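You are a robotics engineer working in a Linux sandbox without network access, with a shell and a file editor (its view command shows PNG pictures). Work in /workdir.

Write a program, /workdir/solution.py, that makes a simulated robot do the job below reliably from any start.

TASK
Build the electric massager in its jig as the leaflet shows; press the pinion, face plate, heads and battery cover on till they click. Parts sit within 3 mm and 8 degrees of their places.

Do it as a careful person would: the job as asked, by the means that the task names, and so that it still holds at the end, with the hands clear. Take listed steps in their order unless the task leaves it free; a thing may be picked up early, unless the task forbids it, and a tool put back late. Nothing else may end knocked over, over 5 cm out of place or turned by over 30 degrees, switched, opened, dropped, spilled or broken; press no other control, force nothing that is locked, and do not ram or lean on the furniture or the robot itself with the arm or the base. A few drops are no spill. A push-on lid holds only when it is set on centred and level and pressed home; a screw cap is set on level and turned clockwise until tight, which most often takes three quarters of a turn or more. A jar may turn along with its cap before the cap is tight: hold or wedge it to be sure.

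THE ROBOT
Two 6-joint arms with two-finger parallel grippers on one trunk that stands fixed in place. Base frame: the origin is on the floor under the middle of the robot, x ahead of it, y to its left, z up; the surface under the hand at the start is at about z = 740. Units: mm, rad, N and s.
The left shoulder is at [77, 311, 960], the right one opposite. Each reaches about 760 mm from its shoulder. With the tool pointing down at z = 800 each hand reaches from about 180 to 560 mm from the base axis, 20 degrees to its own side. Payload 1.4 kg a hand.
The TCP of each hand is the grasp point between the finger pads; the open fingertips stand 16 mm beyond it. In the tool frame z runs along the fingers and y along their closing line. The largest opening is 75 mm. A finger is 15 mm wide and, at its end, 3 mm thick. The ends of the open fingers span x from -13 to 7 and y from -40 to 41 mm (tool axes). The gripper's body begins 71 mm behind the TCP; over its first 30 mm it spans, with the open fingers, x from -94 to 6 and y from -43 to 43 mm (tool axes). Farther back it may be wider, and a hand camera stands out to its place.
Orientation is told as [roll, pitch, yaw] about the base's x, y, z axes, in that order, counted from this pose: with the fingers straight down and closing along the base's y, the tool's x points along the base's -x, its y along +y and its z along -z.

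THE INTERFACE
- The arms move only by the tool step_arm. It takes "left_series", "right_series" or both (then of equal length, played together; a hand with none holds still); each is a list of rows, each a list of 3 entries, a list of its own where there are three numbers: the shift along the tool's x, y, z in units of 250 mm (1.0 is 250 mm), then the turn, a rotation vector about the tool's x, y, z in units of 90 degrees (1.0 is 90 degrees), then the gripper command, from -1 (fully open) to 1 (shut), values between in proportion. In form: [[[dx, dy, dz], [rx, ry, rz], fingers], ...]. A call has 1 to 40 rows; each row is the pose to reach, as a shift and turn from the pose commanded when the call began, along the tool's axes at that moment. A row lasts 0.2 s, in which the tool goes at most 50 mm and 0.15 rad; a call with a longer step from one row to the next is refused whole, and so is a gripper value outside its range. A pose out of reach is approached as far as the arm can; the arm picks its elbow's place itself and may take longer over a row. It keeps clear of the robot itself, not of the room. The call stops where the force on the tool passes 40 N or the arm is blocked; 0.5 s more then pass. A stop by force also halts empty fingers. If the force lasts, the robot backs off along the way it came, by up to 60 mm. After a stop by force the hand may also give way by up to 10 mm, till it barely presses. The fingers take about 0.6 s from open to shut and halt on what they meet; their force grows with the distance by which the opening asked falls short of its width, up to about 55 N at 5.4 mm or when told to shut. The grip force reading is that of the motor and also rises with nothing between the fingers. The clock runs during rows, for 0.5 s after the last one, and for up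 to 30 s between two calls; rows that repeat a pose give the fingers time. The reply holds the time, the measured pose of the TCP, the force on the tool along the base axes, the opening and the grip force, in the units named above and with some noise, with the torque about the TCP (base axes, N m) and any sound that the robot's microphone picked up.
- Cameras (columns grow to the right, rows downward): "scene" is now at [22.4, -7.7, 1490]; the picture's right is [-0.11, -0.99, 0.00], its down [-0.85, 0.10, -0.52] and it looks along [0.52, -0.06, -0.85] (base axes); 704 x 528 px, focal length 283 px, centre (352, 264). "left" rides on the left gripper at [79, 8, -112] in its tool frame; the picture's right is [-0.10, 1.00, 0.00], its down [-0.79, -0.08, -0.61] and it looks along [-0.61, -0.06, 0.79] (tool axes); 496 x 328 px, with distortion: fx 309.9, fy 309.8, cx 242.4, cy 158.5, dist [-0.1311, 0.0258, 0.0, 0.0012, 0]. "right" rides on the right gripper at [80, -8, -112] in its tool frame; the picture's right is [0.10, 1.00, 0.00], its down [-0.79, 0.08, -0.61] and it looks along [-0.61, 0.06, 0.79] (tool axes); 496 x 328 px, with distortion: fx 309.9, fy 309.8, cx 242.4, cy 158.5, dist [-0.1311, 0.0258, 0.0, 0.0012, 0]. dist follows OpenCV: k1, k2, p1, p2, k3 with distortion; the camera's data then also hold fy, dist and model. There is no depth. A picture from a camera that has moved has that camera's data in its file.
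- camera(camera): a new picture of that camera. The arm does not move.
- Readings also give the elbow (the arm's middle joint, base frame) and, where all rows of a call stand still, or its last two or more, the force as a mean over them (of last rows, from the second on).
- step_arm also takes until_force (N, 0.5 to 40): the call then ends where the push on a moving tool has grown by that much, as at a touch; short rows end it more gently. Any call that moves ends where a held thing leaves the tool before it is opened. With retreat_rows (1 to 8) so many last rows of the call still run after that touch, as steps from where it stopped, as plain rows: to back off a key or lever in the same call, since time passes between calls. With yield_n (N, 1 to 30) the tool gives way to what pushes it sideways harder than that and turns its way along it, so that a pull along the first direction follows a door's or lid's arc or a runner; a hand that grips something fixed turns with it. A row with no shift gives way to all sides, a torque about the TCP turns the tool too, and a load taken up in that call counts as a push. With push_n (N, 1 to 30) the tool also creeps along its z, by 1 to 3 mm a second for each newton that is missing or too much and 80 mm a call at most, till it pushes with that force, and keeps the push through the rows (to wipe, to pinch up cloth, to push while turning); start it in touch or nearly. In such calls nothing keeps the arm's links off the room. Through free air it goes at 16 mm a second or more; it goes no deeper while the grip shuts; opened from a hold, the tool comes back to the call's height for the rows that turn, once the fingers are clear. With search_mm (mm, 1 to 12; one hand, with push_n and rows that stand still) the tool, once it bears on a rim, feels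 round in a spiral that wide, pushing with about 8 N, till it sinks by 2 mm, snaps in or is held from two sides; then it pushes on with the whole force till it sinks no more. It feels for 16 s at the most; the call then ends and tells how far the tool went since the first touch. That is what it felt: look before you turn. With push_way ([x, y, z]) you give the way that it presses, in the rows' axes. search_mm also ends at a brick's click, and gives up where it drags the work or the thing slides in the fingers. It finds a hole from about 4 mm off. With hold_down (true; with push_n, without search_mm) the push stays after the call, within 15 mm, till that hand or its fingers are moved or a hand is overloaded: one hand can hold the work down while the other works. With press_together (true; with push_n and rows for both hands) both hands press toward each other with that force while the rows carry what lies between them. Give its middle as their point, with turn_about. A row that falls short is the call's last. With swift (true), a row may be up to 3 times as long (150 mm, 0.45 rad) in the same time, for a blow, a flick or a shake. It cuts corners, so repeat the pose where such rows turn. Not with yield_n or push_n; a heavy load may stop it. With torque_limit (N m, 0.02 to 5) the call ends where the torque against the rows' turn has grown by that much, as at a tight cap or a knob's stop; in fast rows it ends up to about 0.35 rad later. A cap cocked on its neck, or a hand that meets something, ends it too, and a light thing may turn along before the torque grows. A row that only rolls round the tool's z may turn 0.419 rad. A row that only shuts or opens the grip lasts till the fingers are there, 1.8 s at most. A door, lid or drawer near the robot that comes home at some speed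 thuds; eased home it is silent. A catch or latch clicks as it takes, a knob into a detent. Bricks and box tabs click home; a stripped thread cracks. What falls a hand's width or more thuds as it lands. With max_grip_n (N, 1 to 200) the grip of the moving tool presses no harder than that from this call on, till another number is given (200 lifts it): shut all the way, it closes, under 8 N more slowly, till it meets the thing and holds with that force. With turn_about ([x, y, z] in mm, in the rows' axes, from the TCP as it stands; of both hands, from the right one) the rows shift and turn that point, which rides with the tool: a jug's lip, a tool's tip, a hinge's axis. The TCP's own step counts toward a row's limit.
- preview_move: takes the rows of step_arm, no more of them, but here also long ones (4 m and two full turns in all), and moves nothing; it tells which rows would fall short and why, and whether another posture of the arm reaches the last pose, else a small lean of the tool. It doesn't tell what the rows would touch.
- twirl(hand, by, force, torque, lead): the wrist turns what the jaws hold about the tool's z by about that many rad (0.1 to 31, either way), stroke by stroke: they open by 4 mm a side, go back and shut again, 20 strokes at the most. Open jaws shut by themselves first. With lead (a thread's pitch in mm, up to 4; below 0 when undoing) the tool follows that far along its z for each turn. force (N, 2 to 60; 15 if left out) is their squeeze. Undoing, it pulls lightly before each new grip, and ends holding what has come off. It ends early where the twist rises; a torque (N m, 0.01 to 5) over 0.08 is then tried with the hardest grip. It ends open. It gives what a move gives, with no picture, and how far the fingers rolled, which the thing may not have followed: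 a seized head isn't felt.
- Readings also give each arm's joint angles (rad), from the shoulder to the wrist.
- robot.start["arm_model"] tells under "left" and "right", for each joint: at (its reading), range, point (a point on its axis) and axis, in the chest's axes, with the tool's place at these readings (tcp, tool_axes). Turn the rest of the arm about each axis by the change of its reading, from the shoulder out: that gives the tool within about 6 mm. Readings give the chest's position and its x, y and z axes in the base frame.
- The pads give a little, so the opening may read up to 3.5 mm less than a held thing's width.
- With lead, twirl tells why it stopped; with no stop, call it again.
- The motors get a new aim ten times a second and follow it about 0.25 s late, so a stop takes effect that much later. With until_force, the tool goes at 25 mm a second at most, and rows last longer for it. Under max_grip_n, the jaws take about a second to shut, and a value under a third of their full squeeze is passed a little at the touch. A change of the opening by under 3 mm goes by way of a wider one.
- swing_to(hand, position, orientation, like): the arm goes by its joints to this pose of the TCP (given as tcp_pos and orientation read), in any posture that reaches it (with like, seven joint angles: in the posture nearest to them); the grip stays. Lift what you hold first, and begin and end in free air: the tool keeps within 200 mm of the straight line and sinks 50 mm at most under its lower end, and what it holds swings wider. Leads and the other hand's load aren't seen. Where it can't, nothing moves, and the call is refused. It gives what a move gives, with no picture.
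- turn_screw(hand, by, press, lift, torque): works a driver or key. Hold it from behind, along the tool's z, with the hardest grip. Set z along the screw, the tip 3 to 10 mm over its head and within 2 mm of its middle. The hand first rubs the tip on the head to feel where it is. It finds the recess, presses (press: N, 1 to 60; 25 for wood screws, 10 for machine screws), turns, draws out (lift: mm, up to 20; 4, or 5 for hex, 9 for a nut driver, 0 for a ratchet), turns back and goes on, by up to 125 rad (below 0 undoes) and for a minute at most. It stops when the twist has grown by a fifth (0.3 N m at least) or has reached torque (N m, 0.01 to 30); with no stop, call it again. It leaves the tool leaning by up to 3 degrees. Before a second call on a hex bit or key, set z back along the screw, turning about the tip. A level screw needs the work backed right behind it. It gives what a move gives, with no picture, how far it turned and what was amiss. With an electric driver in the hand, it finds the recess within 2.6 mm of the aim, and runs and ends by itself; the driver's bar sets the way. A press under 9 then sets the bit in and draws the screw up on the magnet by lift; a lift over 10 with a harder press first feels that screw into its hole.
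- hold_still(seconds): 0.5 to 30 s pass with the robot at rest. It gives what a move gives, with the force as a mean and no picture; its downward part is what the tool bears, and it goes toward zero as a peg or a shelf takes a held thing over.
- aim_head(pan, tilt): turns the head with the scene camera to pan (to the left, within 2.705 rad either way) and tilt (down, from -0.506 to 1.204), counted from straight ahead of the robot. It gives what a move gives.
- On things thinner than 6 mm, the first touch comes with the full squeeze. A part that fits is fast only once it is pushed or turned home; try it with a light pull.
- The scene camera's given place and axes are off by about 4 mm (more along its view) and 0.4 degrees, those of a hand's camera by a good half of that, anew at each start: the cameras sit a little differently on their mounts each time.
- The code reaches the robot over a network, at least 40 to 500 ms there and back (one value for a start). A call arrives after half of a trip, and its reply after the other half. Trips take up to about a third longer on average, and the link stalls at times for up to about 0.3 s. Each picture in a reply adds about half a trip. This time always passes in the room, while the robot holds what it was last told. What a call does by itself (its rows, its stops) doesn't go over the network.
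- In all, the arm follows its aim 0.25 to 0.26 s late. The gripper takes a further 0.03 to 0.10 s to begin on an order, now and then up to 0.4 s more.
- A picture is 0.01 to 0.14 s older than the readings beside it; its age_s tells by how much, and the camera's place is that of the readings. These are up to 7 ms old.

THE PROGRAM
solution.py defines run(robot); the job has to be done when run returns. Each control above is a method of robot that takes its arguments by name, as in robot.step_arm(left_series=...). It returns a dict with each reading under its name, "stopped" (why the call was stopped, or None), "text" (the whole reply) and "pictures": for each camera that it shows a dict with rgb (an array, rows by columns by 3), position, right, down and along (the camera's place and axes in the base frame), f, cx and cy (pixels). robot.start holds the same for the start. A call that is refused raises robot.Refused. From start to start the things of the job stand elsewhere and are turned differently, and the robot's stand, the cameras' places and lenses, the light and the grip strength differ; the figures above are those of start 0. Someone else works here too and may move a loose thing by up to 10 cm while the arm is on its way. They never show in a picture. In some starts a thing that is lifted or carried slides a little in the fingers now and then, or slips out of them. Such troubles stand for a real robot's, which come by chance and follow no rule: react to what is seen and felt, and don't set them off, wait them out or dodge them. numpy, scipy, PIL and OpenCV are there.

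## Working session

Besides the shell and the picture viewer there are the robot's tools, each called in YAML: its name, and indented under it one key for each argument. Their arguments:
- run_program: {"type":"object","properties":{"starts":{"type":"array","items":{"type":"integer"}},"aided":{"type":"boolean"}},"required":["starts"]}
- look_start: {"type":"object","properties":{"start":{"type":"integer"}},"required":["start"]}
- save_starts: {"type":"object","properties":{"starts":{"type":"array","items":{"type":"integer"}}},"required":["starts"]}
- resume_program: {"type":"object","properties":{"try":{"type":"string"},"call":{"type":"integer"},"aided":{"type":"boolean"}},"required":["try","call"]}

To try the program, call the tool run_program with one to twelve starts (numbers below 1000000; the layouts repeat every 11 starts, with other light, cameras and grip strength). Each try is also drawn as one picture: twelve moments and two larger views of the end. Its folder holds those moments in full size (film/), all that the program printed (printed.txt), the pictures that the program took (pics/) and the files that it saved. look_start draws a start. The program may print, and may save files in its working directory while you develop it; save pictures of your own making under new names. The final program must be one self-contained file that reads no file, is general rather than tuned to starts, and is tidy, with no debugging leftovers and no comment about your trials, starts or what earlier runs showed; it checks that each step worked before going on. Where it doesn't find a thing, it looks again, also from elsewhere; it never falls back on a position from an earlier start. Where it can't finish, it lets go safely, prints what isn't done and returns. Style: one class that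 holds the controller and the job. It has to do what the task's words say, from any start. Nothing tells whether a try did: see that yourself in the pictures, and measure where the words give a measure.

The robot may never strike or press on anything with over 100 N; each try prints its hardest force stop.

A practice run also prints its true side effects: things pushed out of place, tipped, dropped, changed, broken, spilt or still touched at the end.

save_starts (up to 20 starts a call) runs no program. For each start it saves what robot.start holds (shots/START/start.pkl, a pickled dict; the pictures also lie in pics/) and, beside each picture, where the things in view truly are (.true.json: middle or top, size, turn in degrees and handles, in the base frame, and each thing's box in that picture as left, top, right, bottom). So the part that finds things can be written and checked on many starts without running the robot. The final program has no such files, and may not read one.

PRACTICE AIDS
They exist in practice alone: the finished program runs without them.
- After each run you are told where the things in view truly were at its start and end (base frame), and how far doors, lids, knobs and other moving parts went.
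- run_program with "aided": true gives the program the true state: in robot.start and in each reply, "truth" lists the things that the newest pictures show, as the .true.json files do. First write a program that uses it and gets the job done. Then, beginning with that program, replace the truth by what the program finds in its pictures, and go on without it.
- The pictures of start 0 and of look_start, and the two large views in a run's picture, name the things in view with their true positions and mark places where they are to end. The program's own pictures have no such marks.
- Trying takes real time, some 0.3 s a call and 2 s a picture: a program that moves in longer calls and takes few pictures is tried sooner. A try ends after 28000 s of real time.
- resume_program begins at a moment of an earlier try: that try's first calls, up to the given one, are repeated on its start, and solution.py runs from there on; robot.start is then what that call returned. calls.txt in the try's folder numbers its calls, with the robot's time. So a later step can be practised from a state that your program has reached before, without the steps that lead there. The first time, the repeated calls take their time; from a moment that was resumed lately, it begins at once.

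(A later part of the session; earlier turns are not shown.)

View /workdir/v/s1.png

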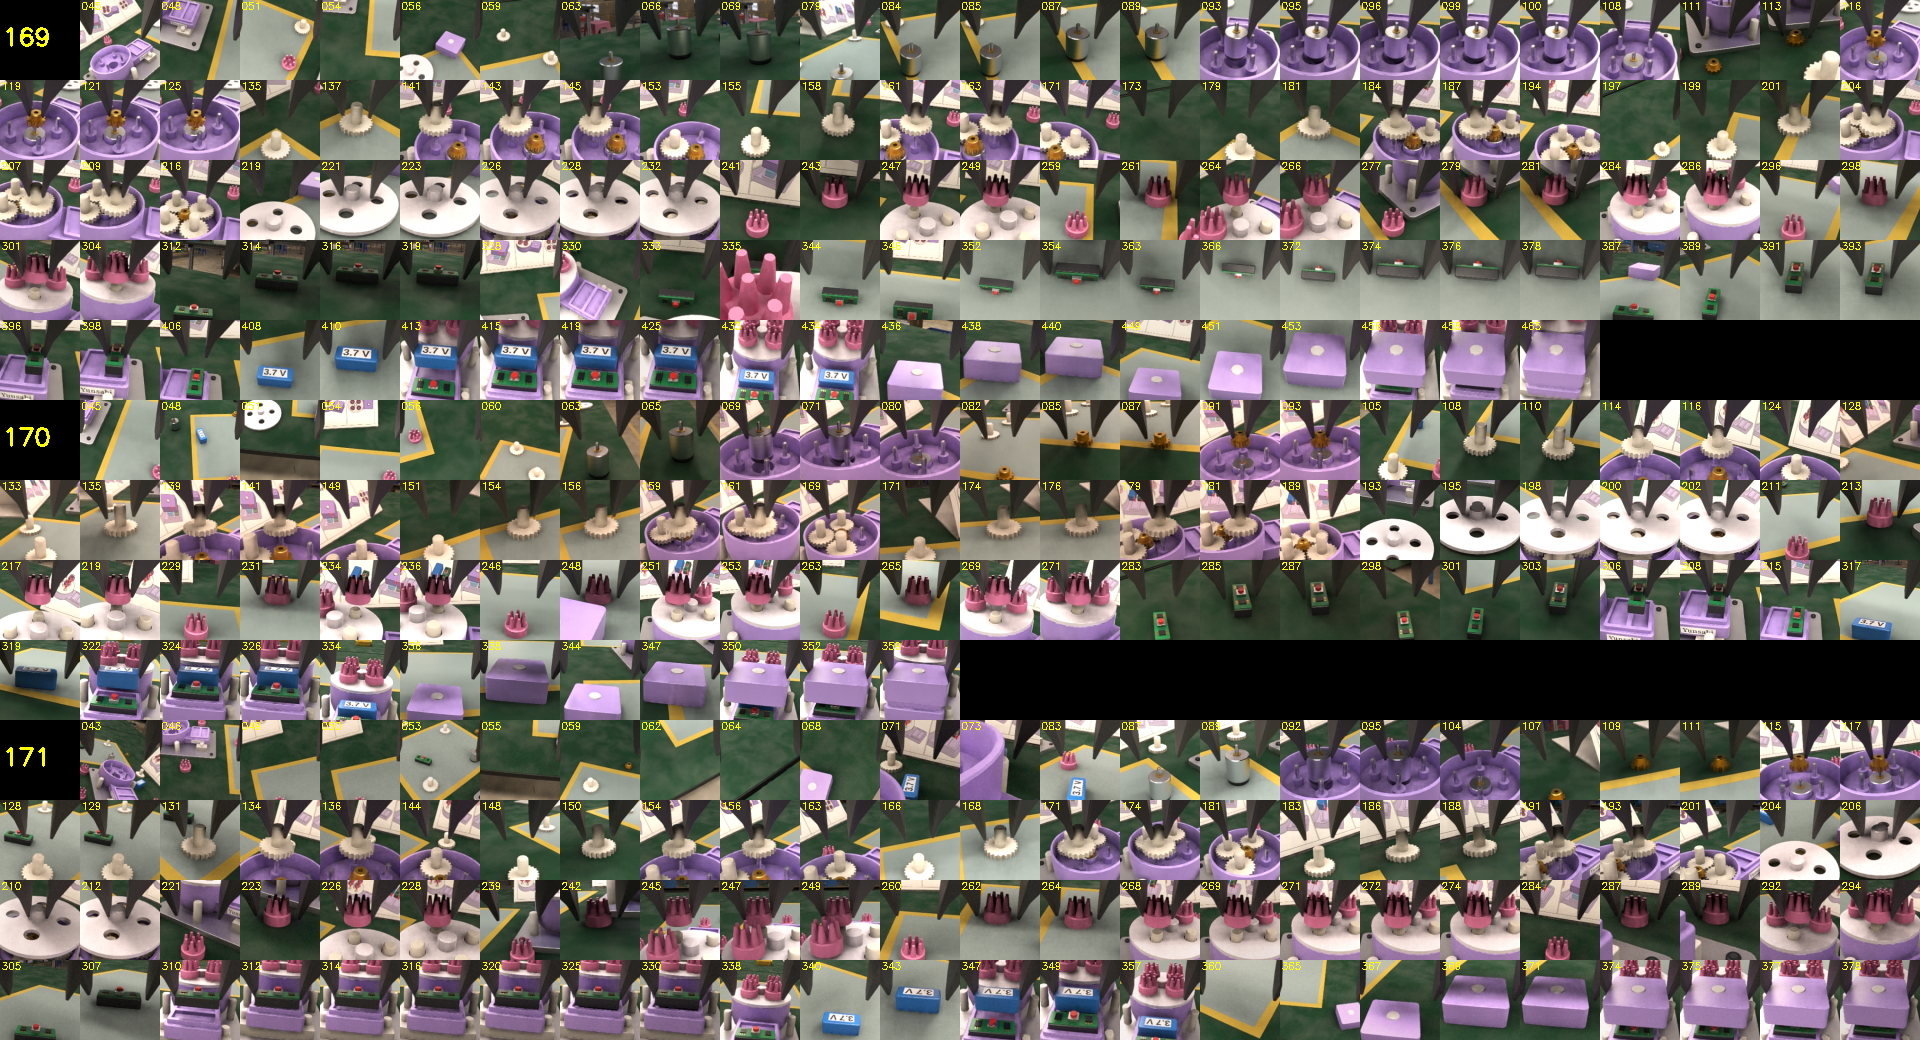

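View /workdir/v/s2.png

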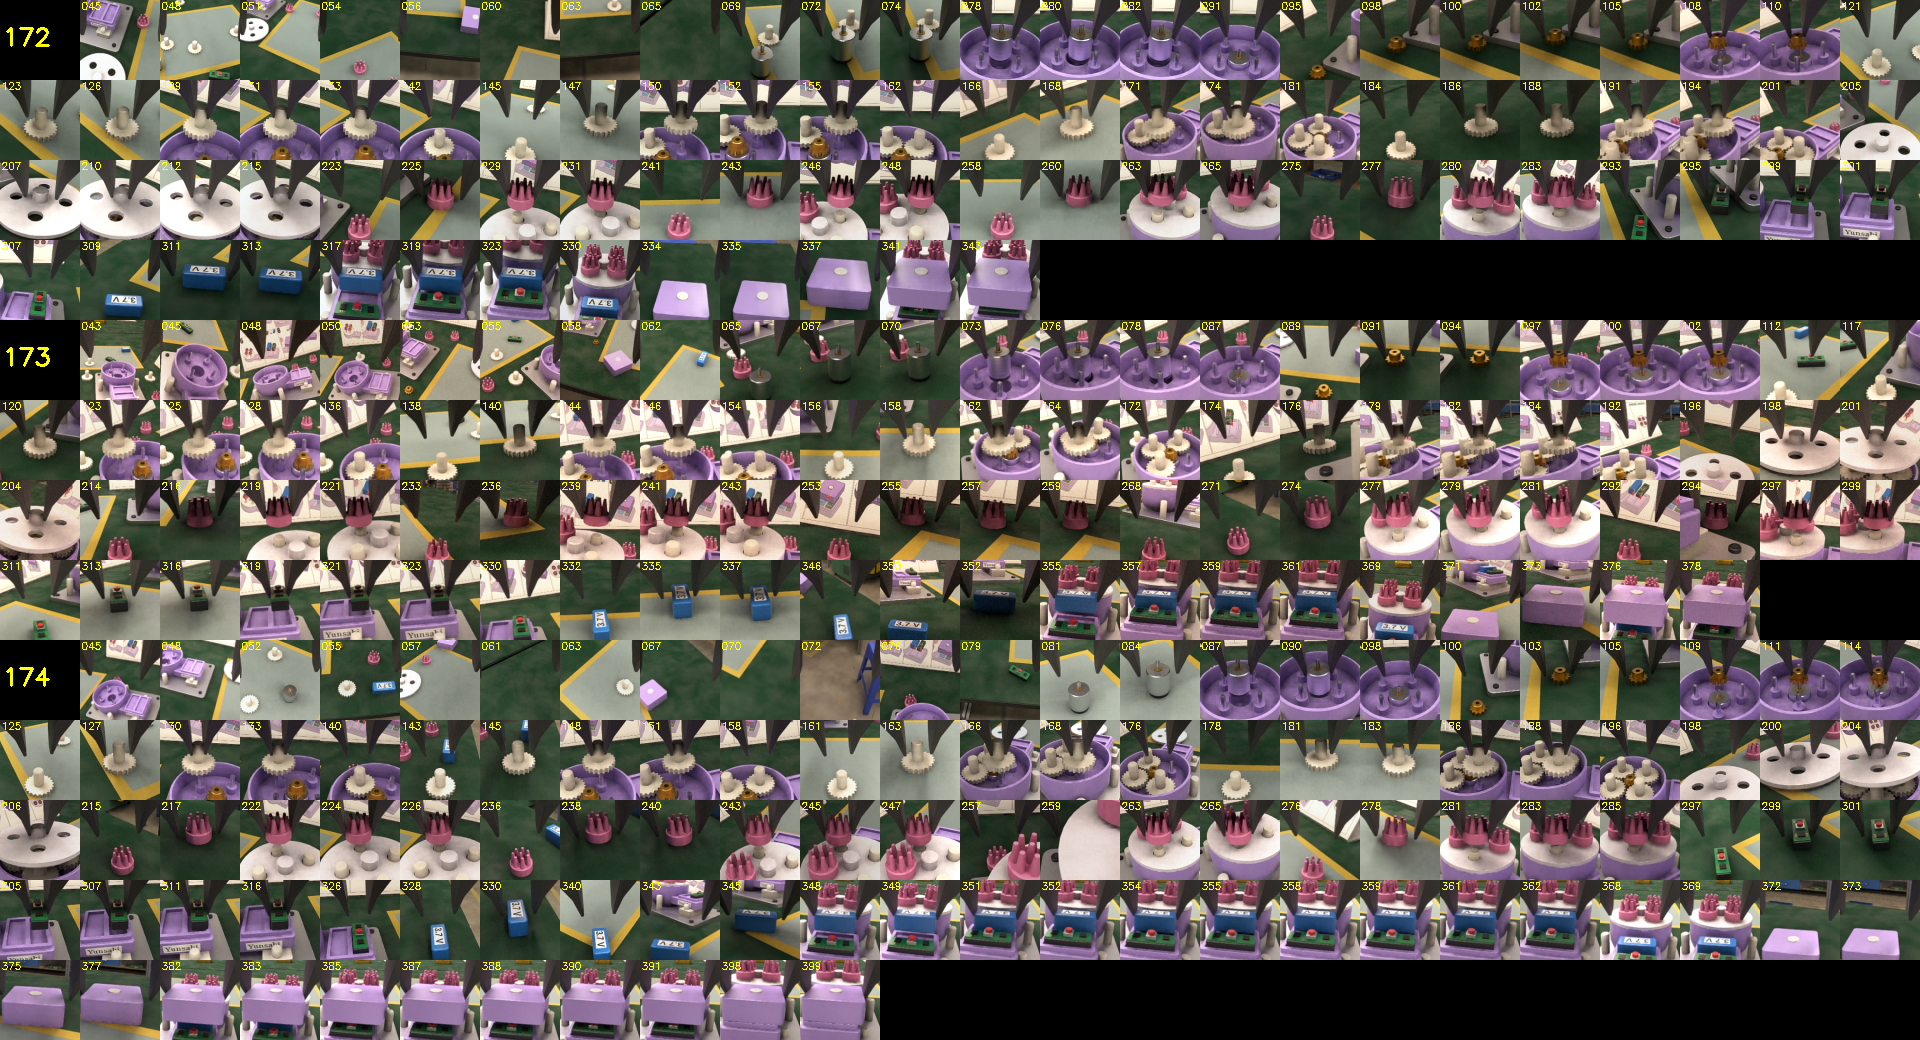

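View /workdir/v/s3.png

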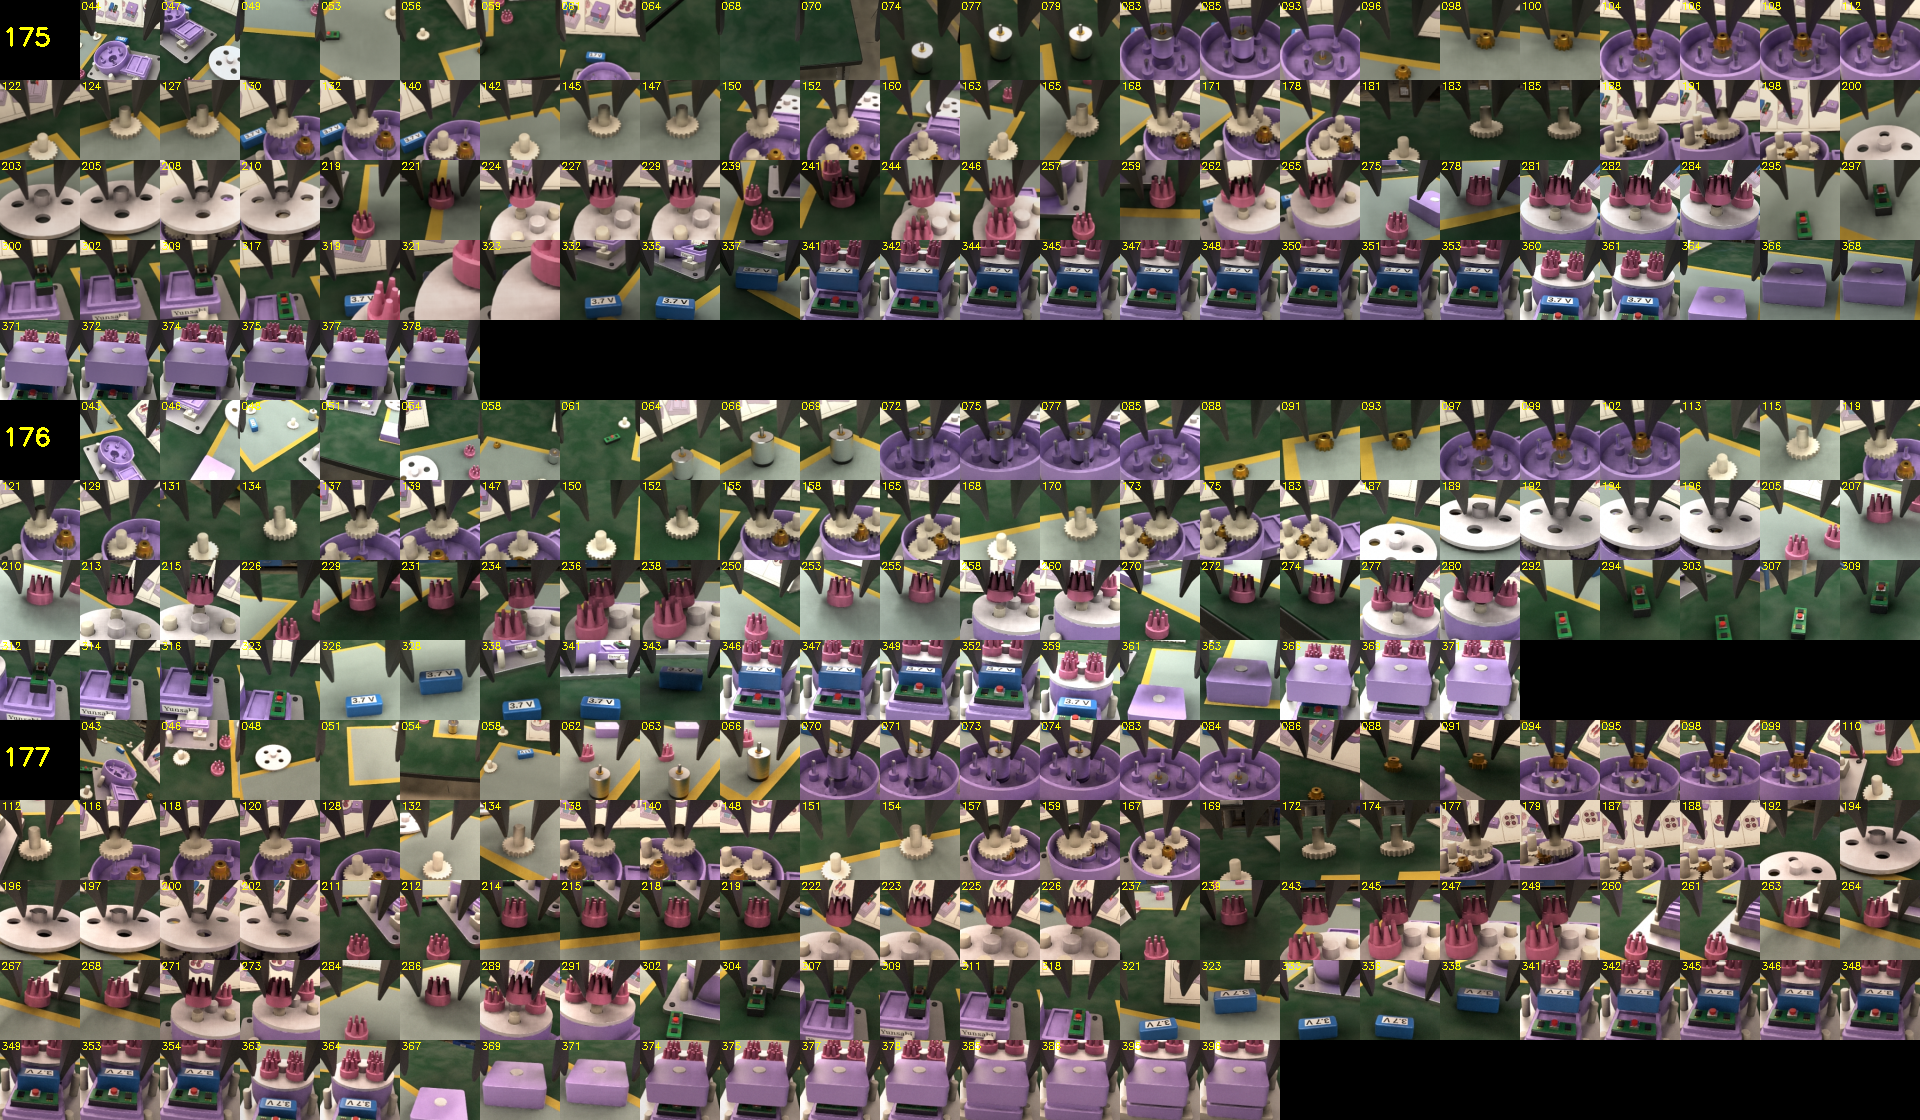

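View /workdir/v/s4.png

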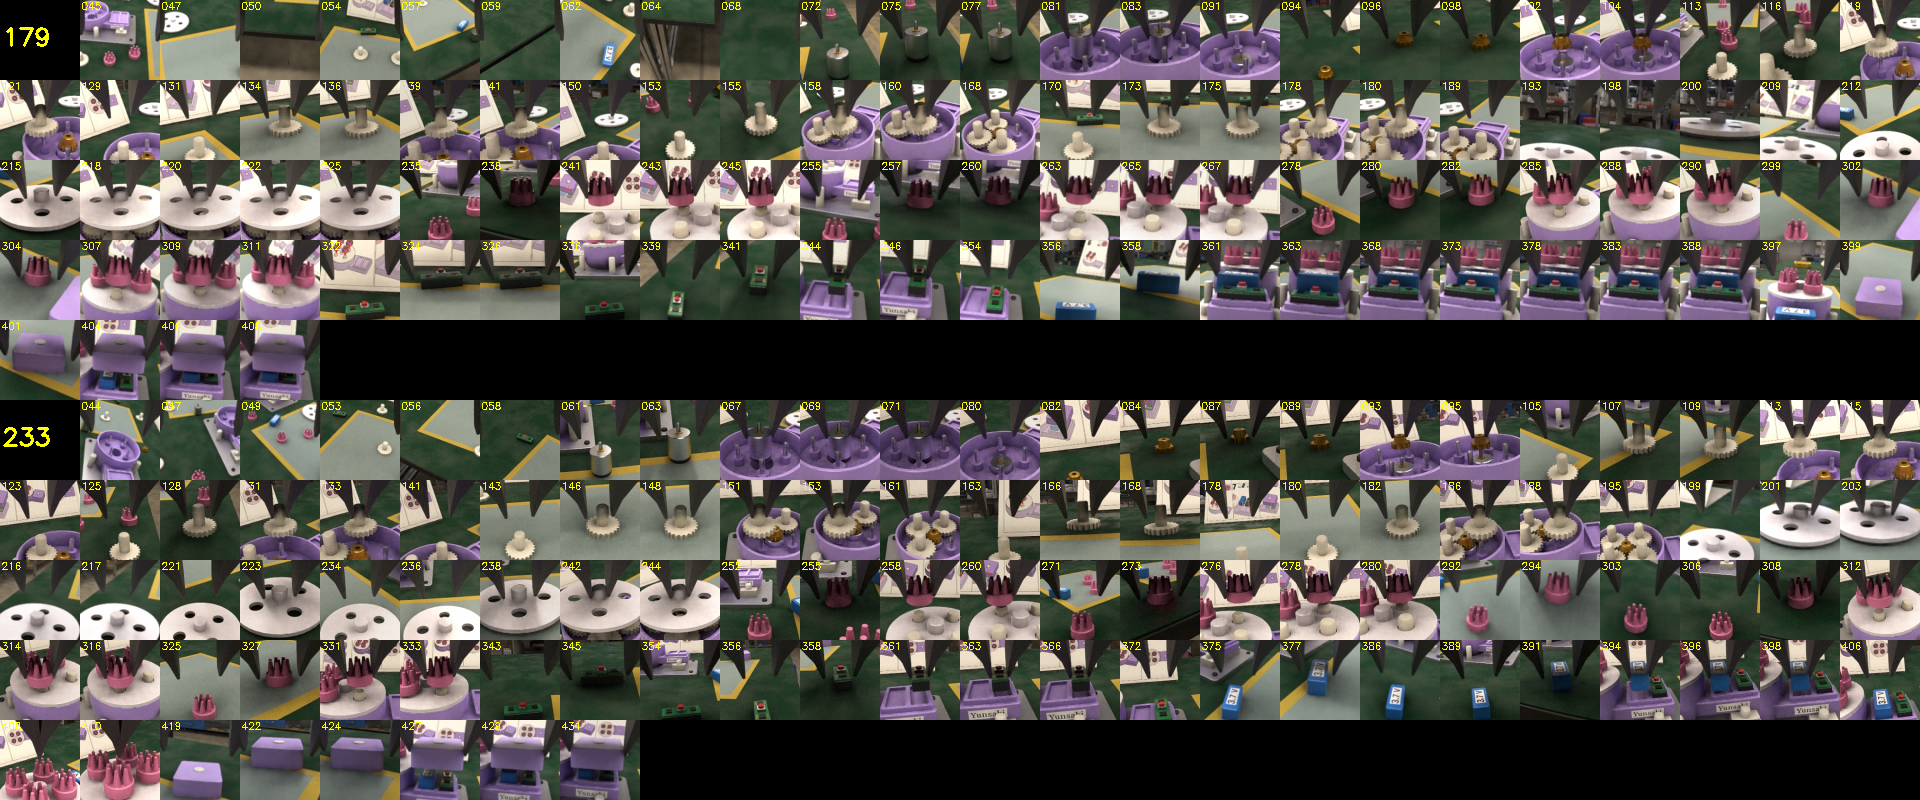

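```bash
cd /workdir && cmp solution.py v/final_045.py && echo identical && python3 -m py_compile solution.py && echo compiles && wc -l solution.py && grep -nE "truth|open\(|pickle|imwrite|np\.load|np\.save" solution.py | head
```

```text
identical
compiles
2277 solution.py
```

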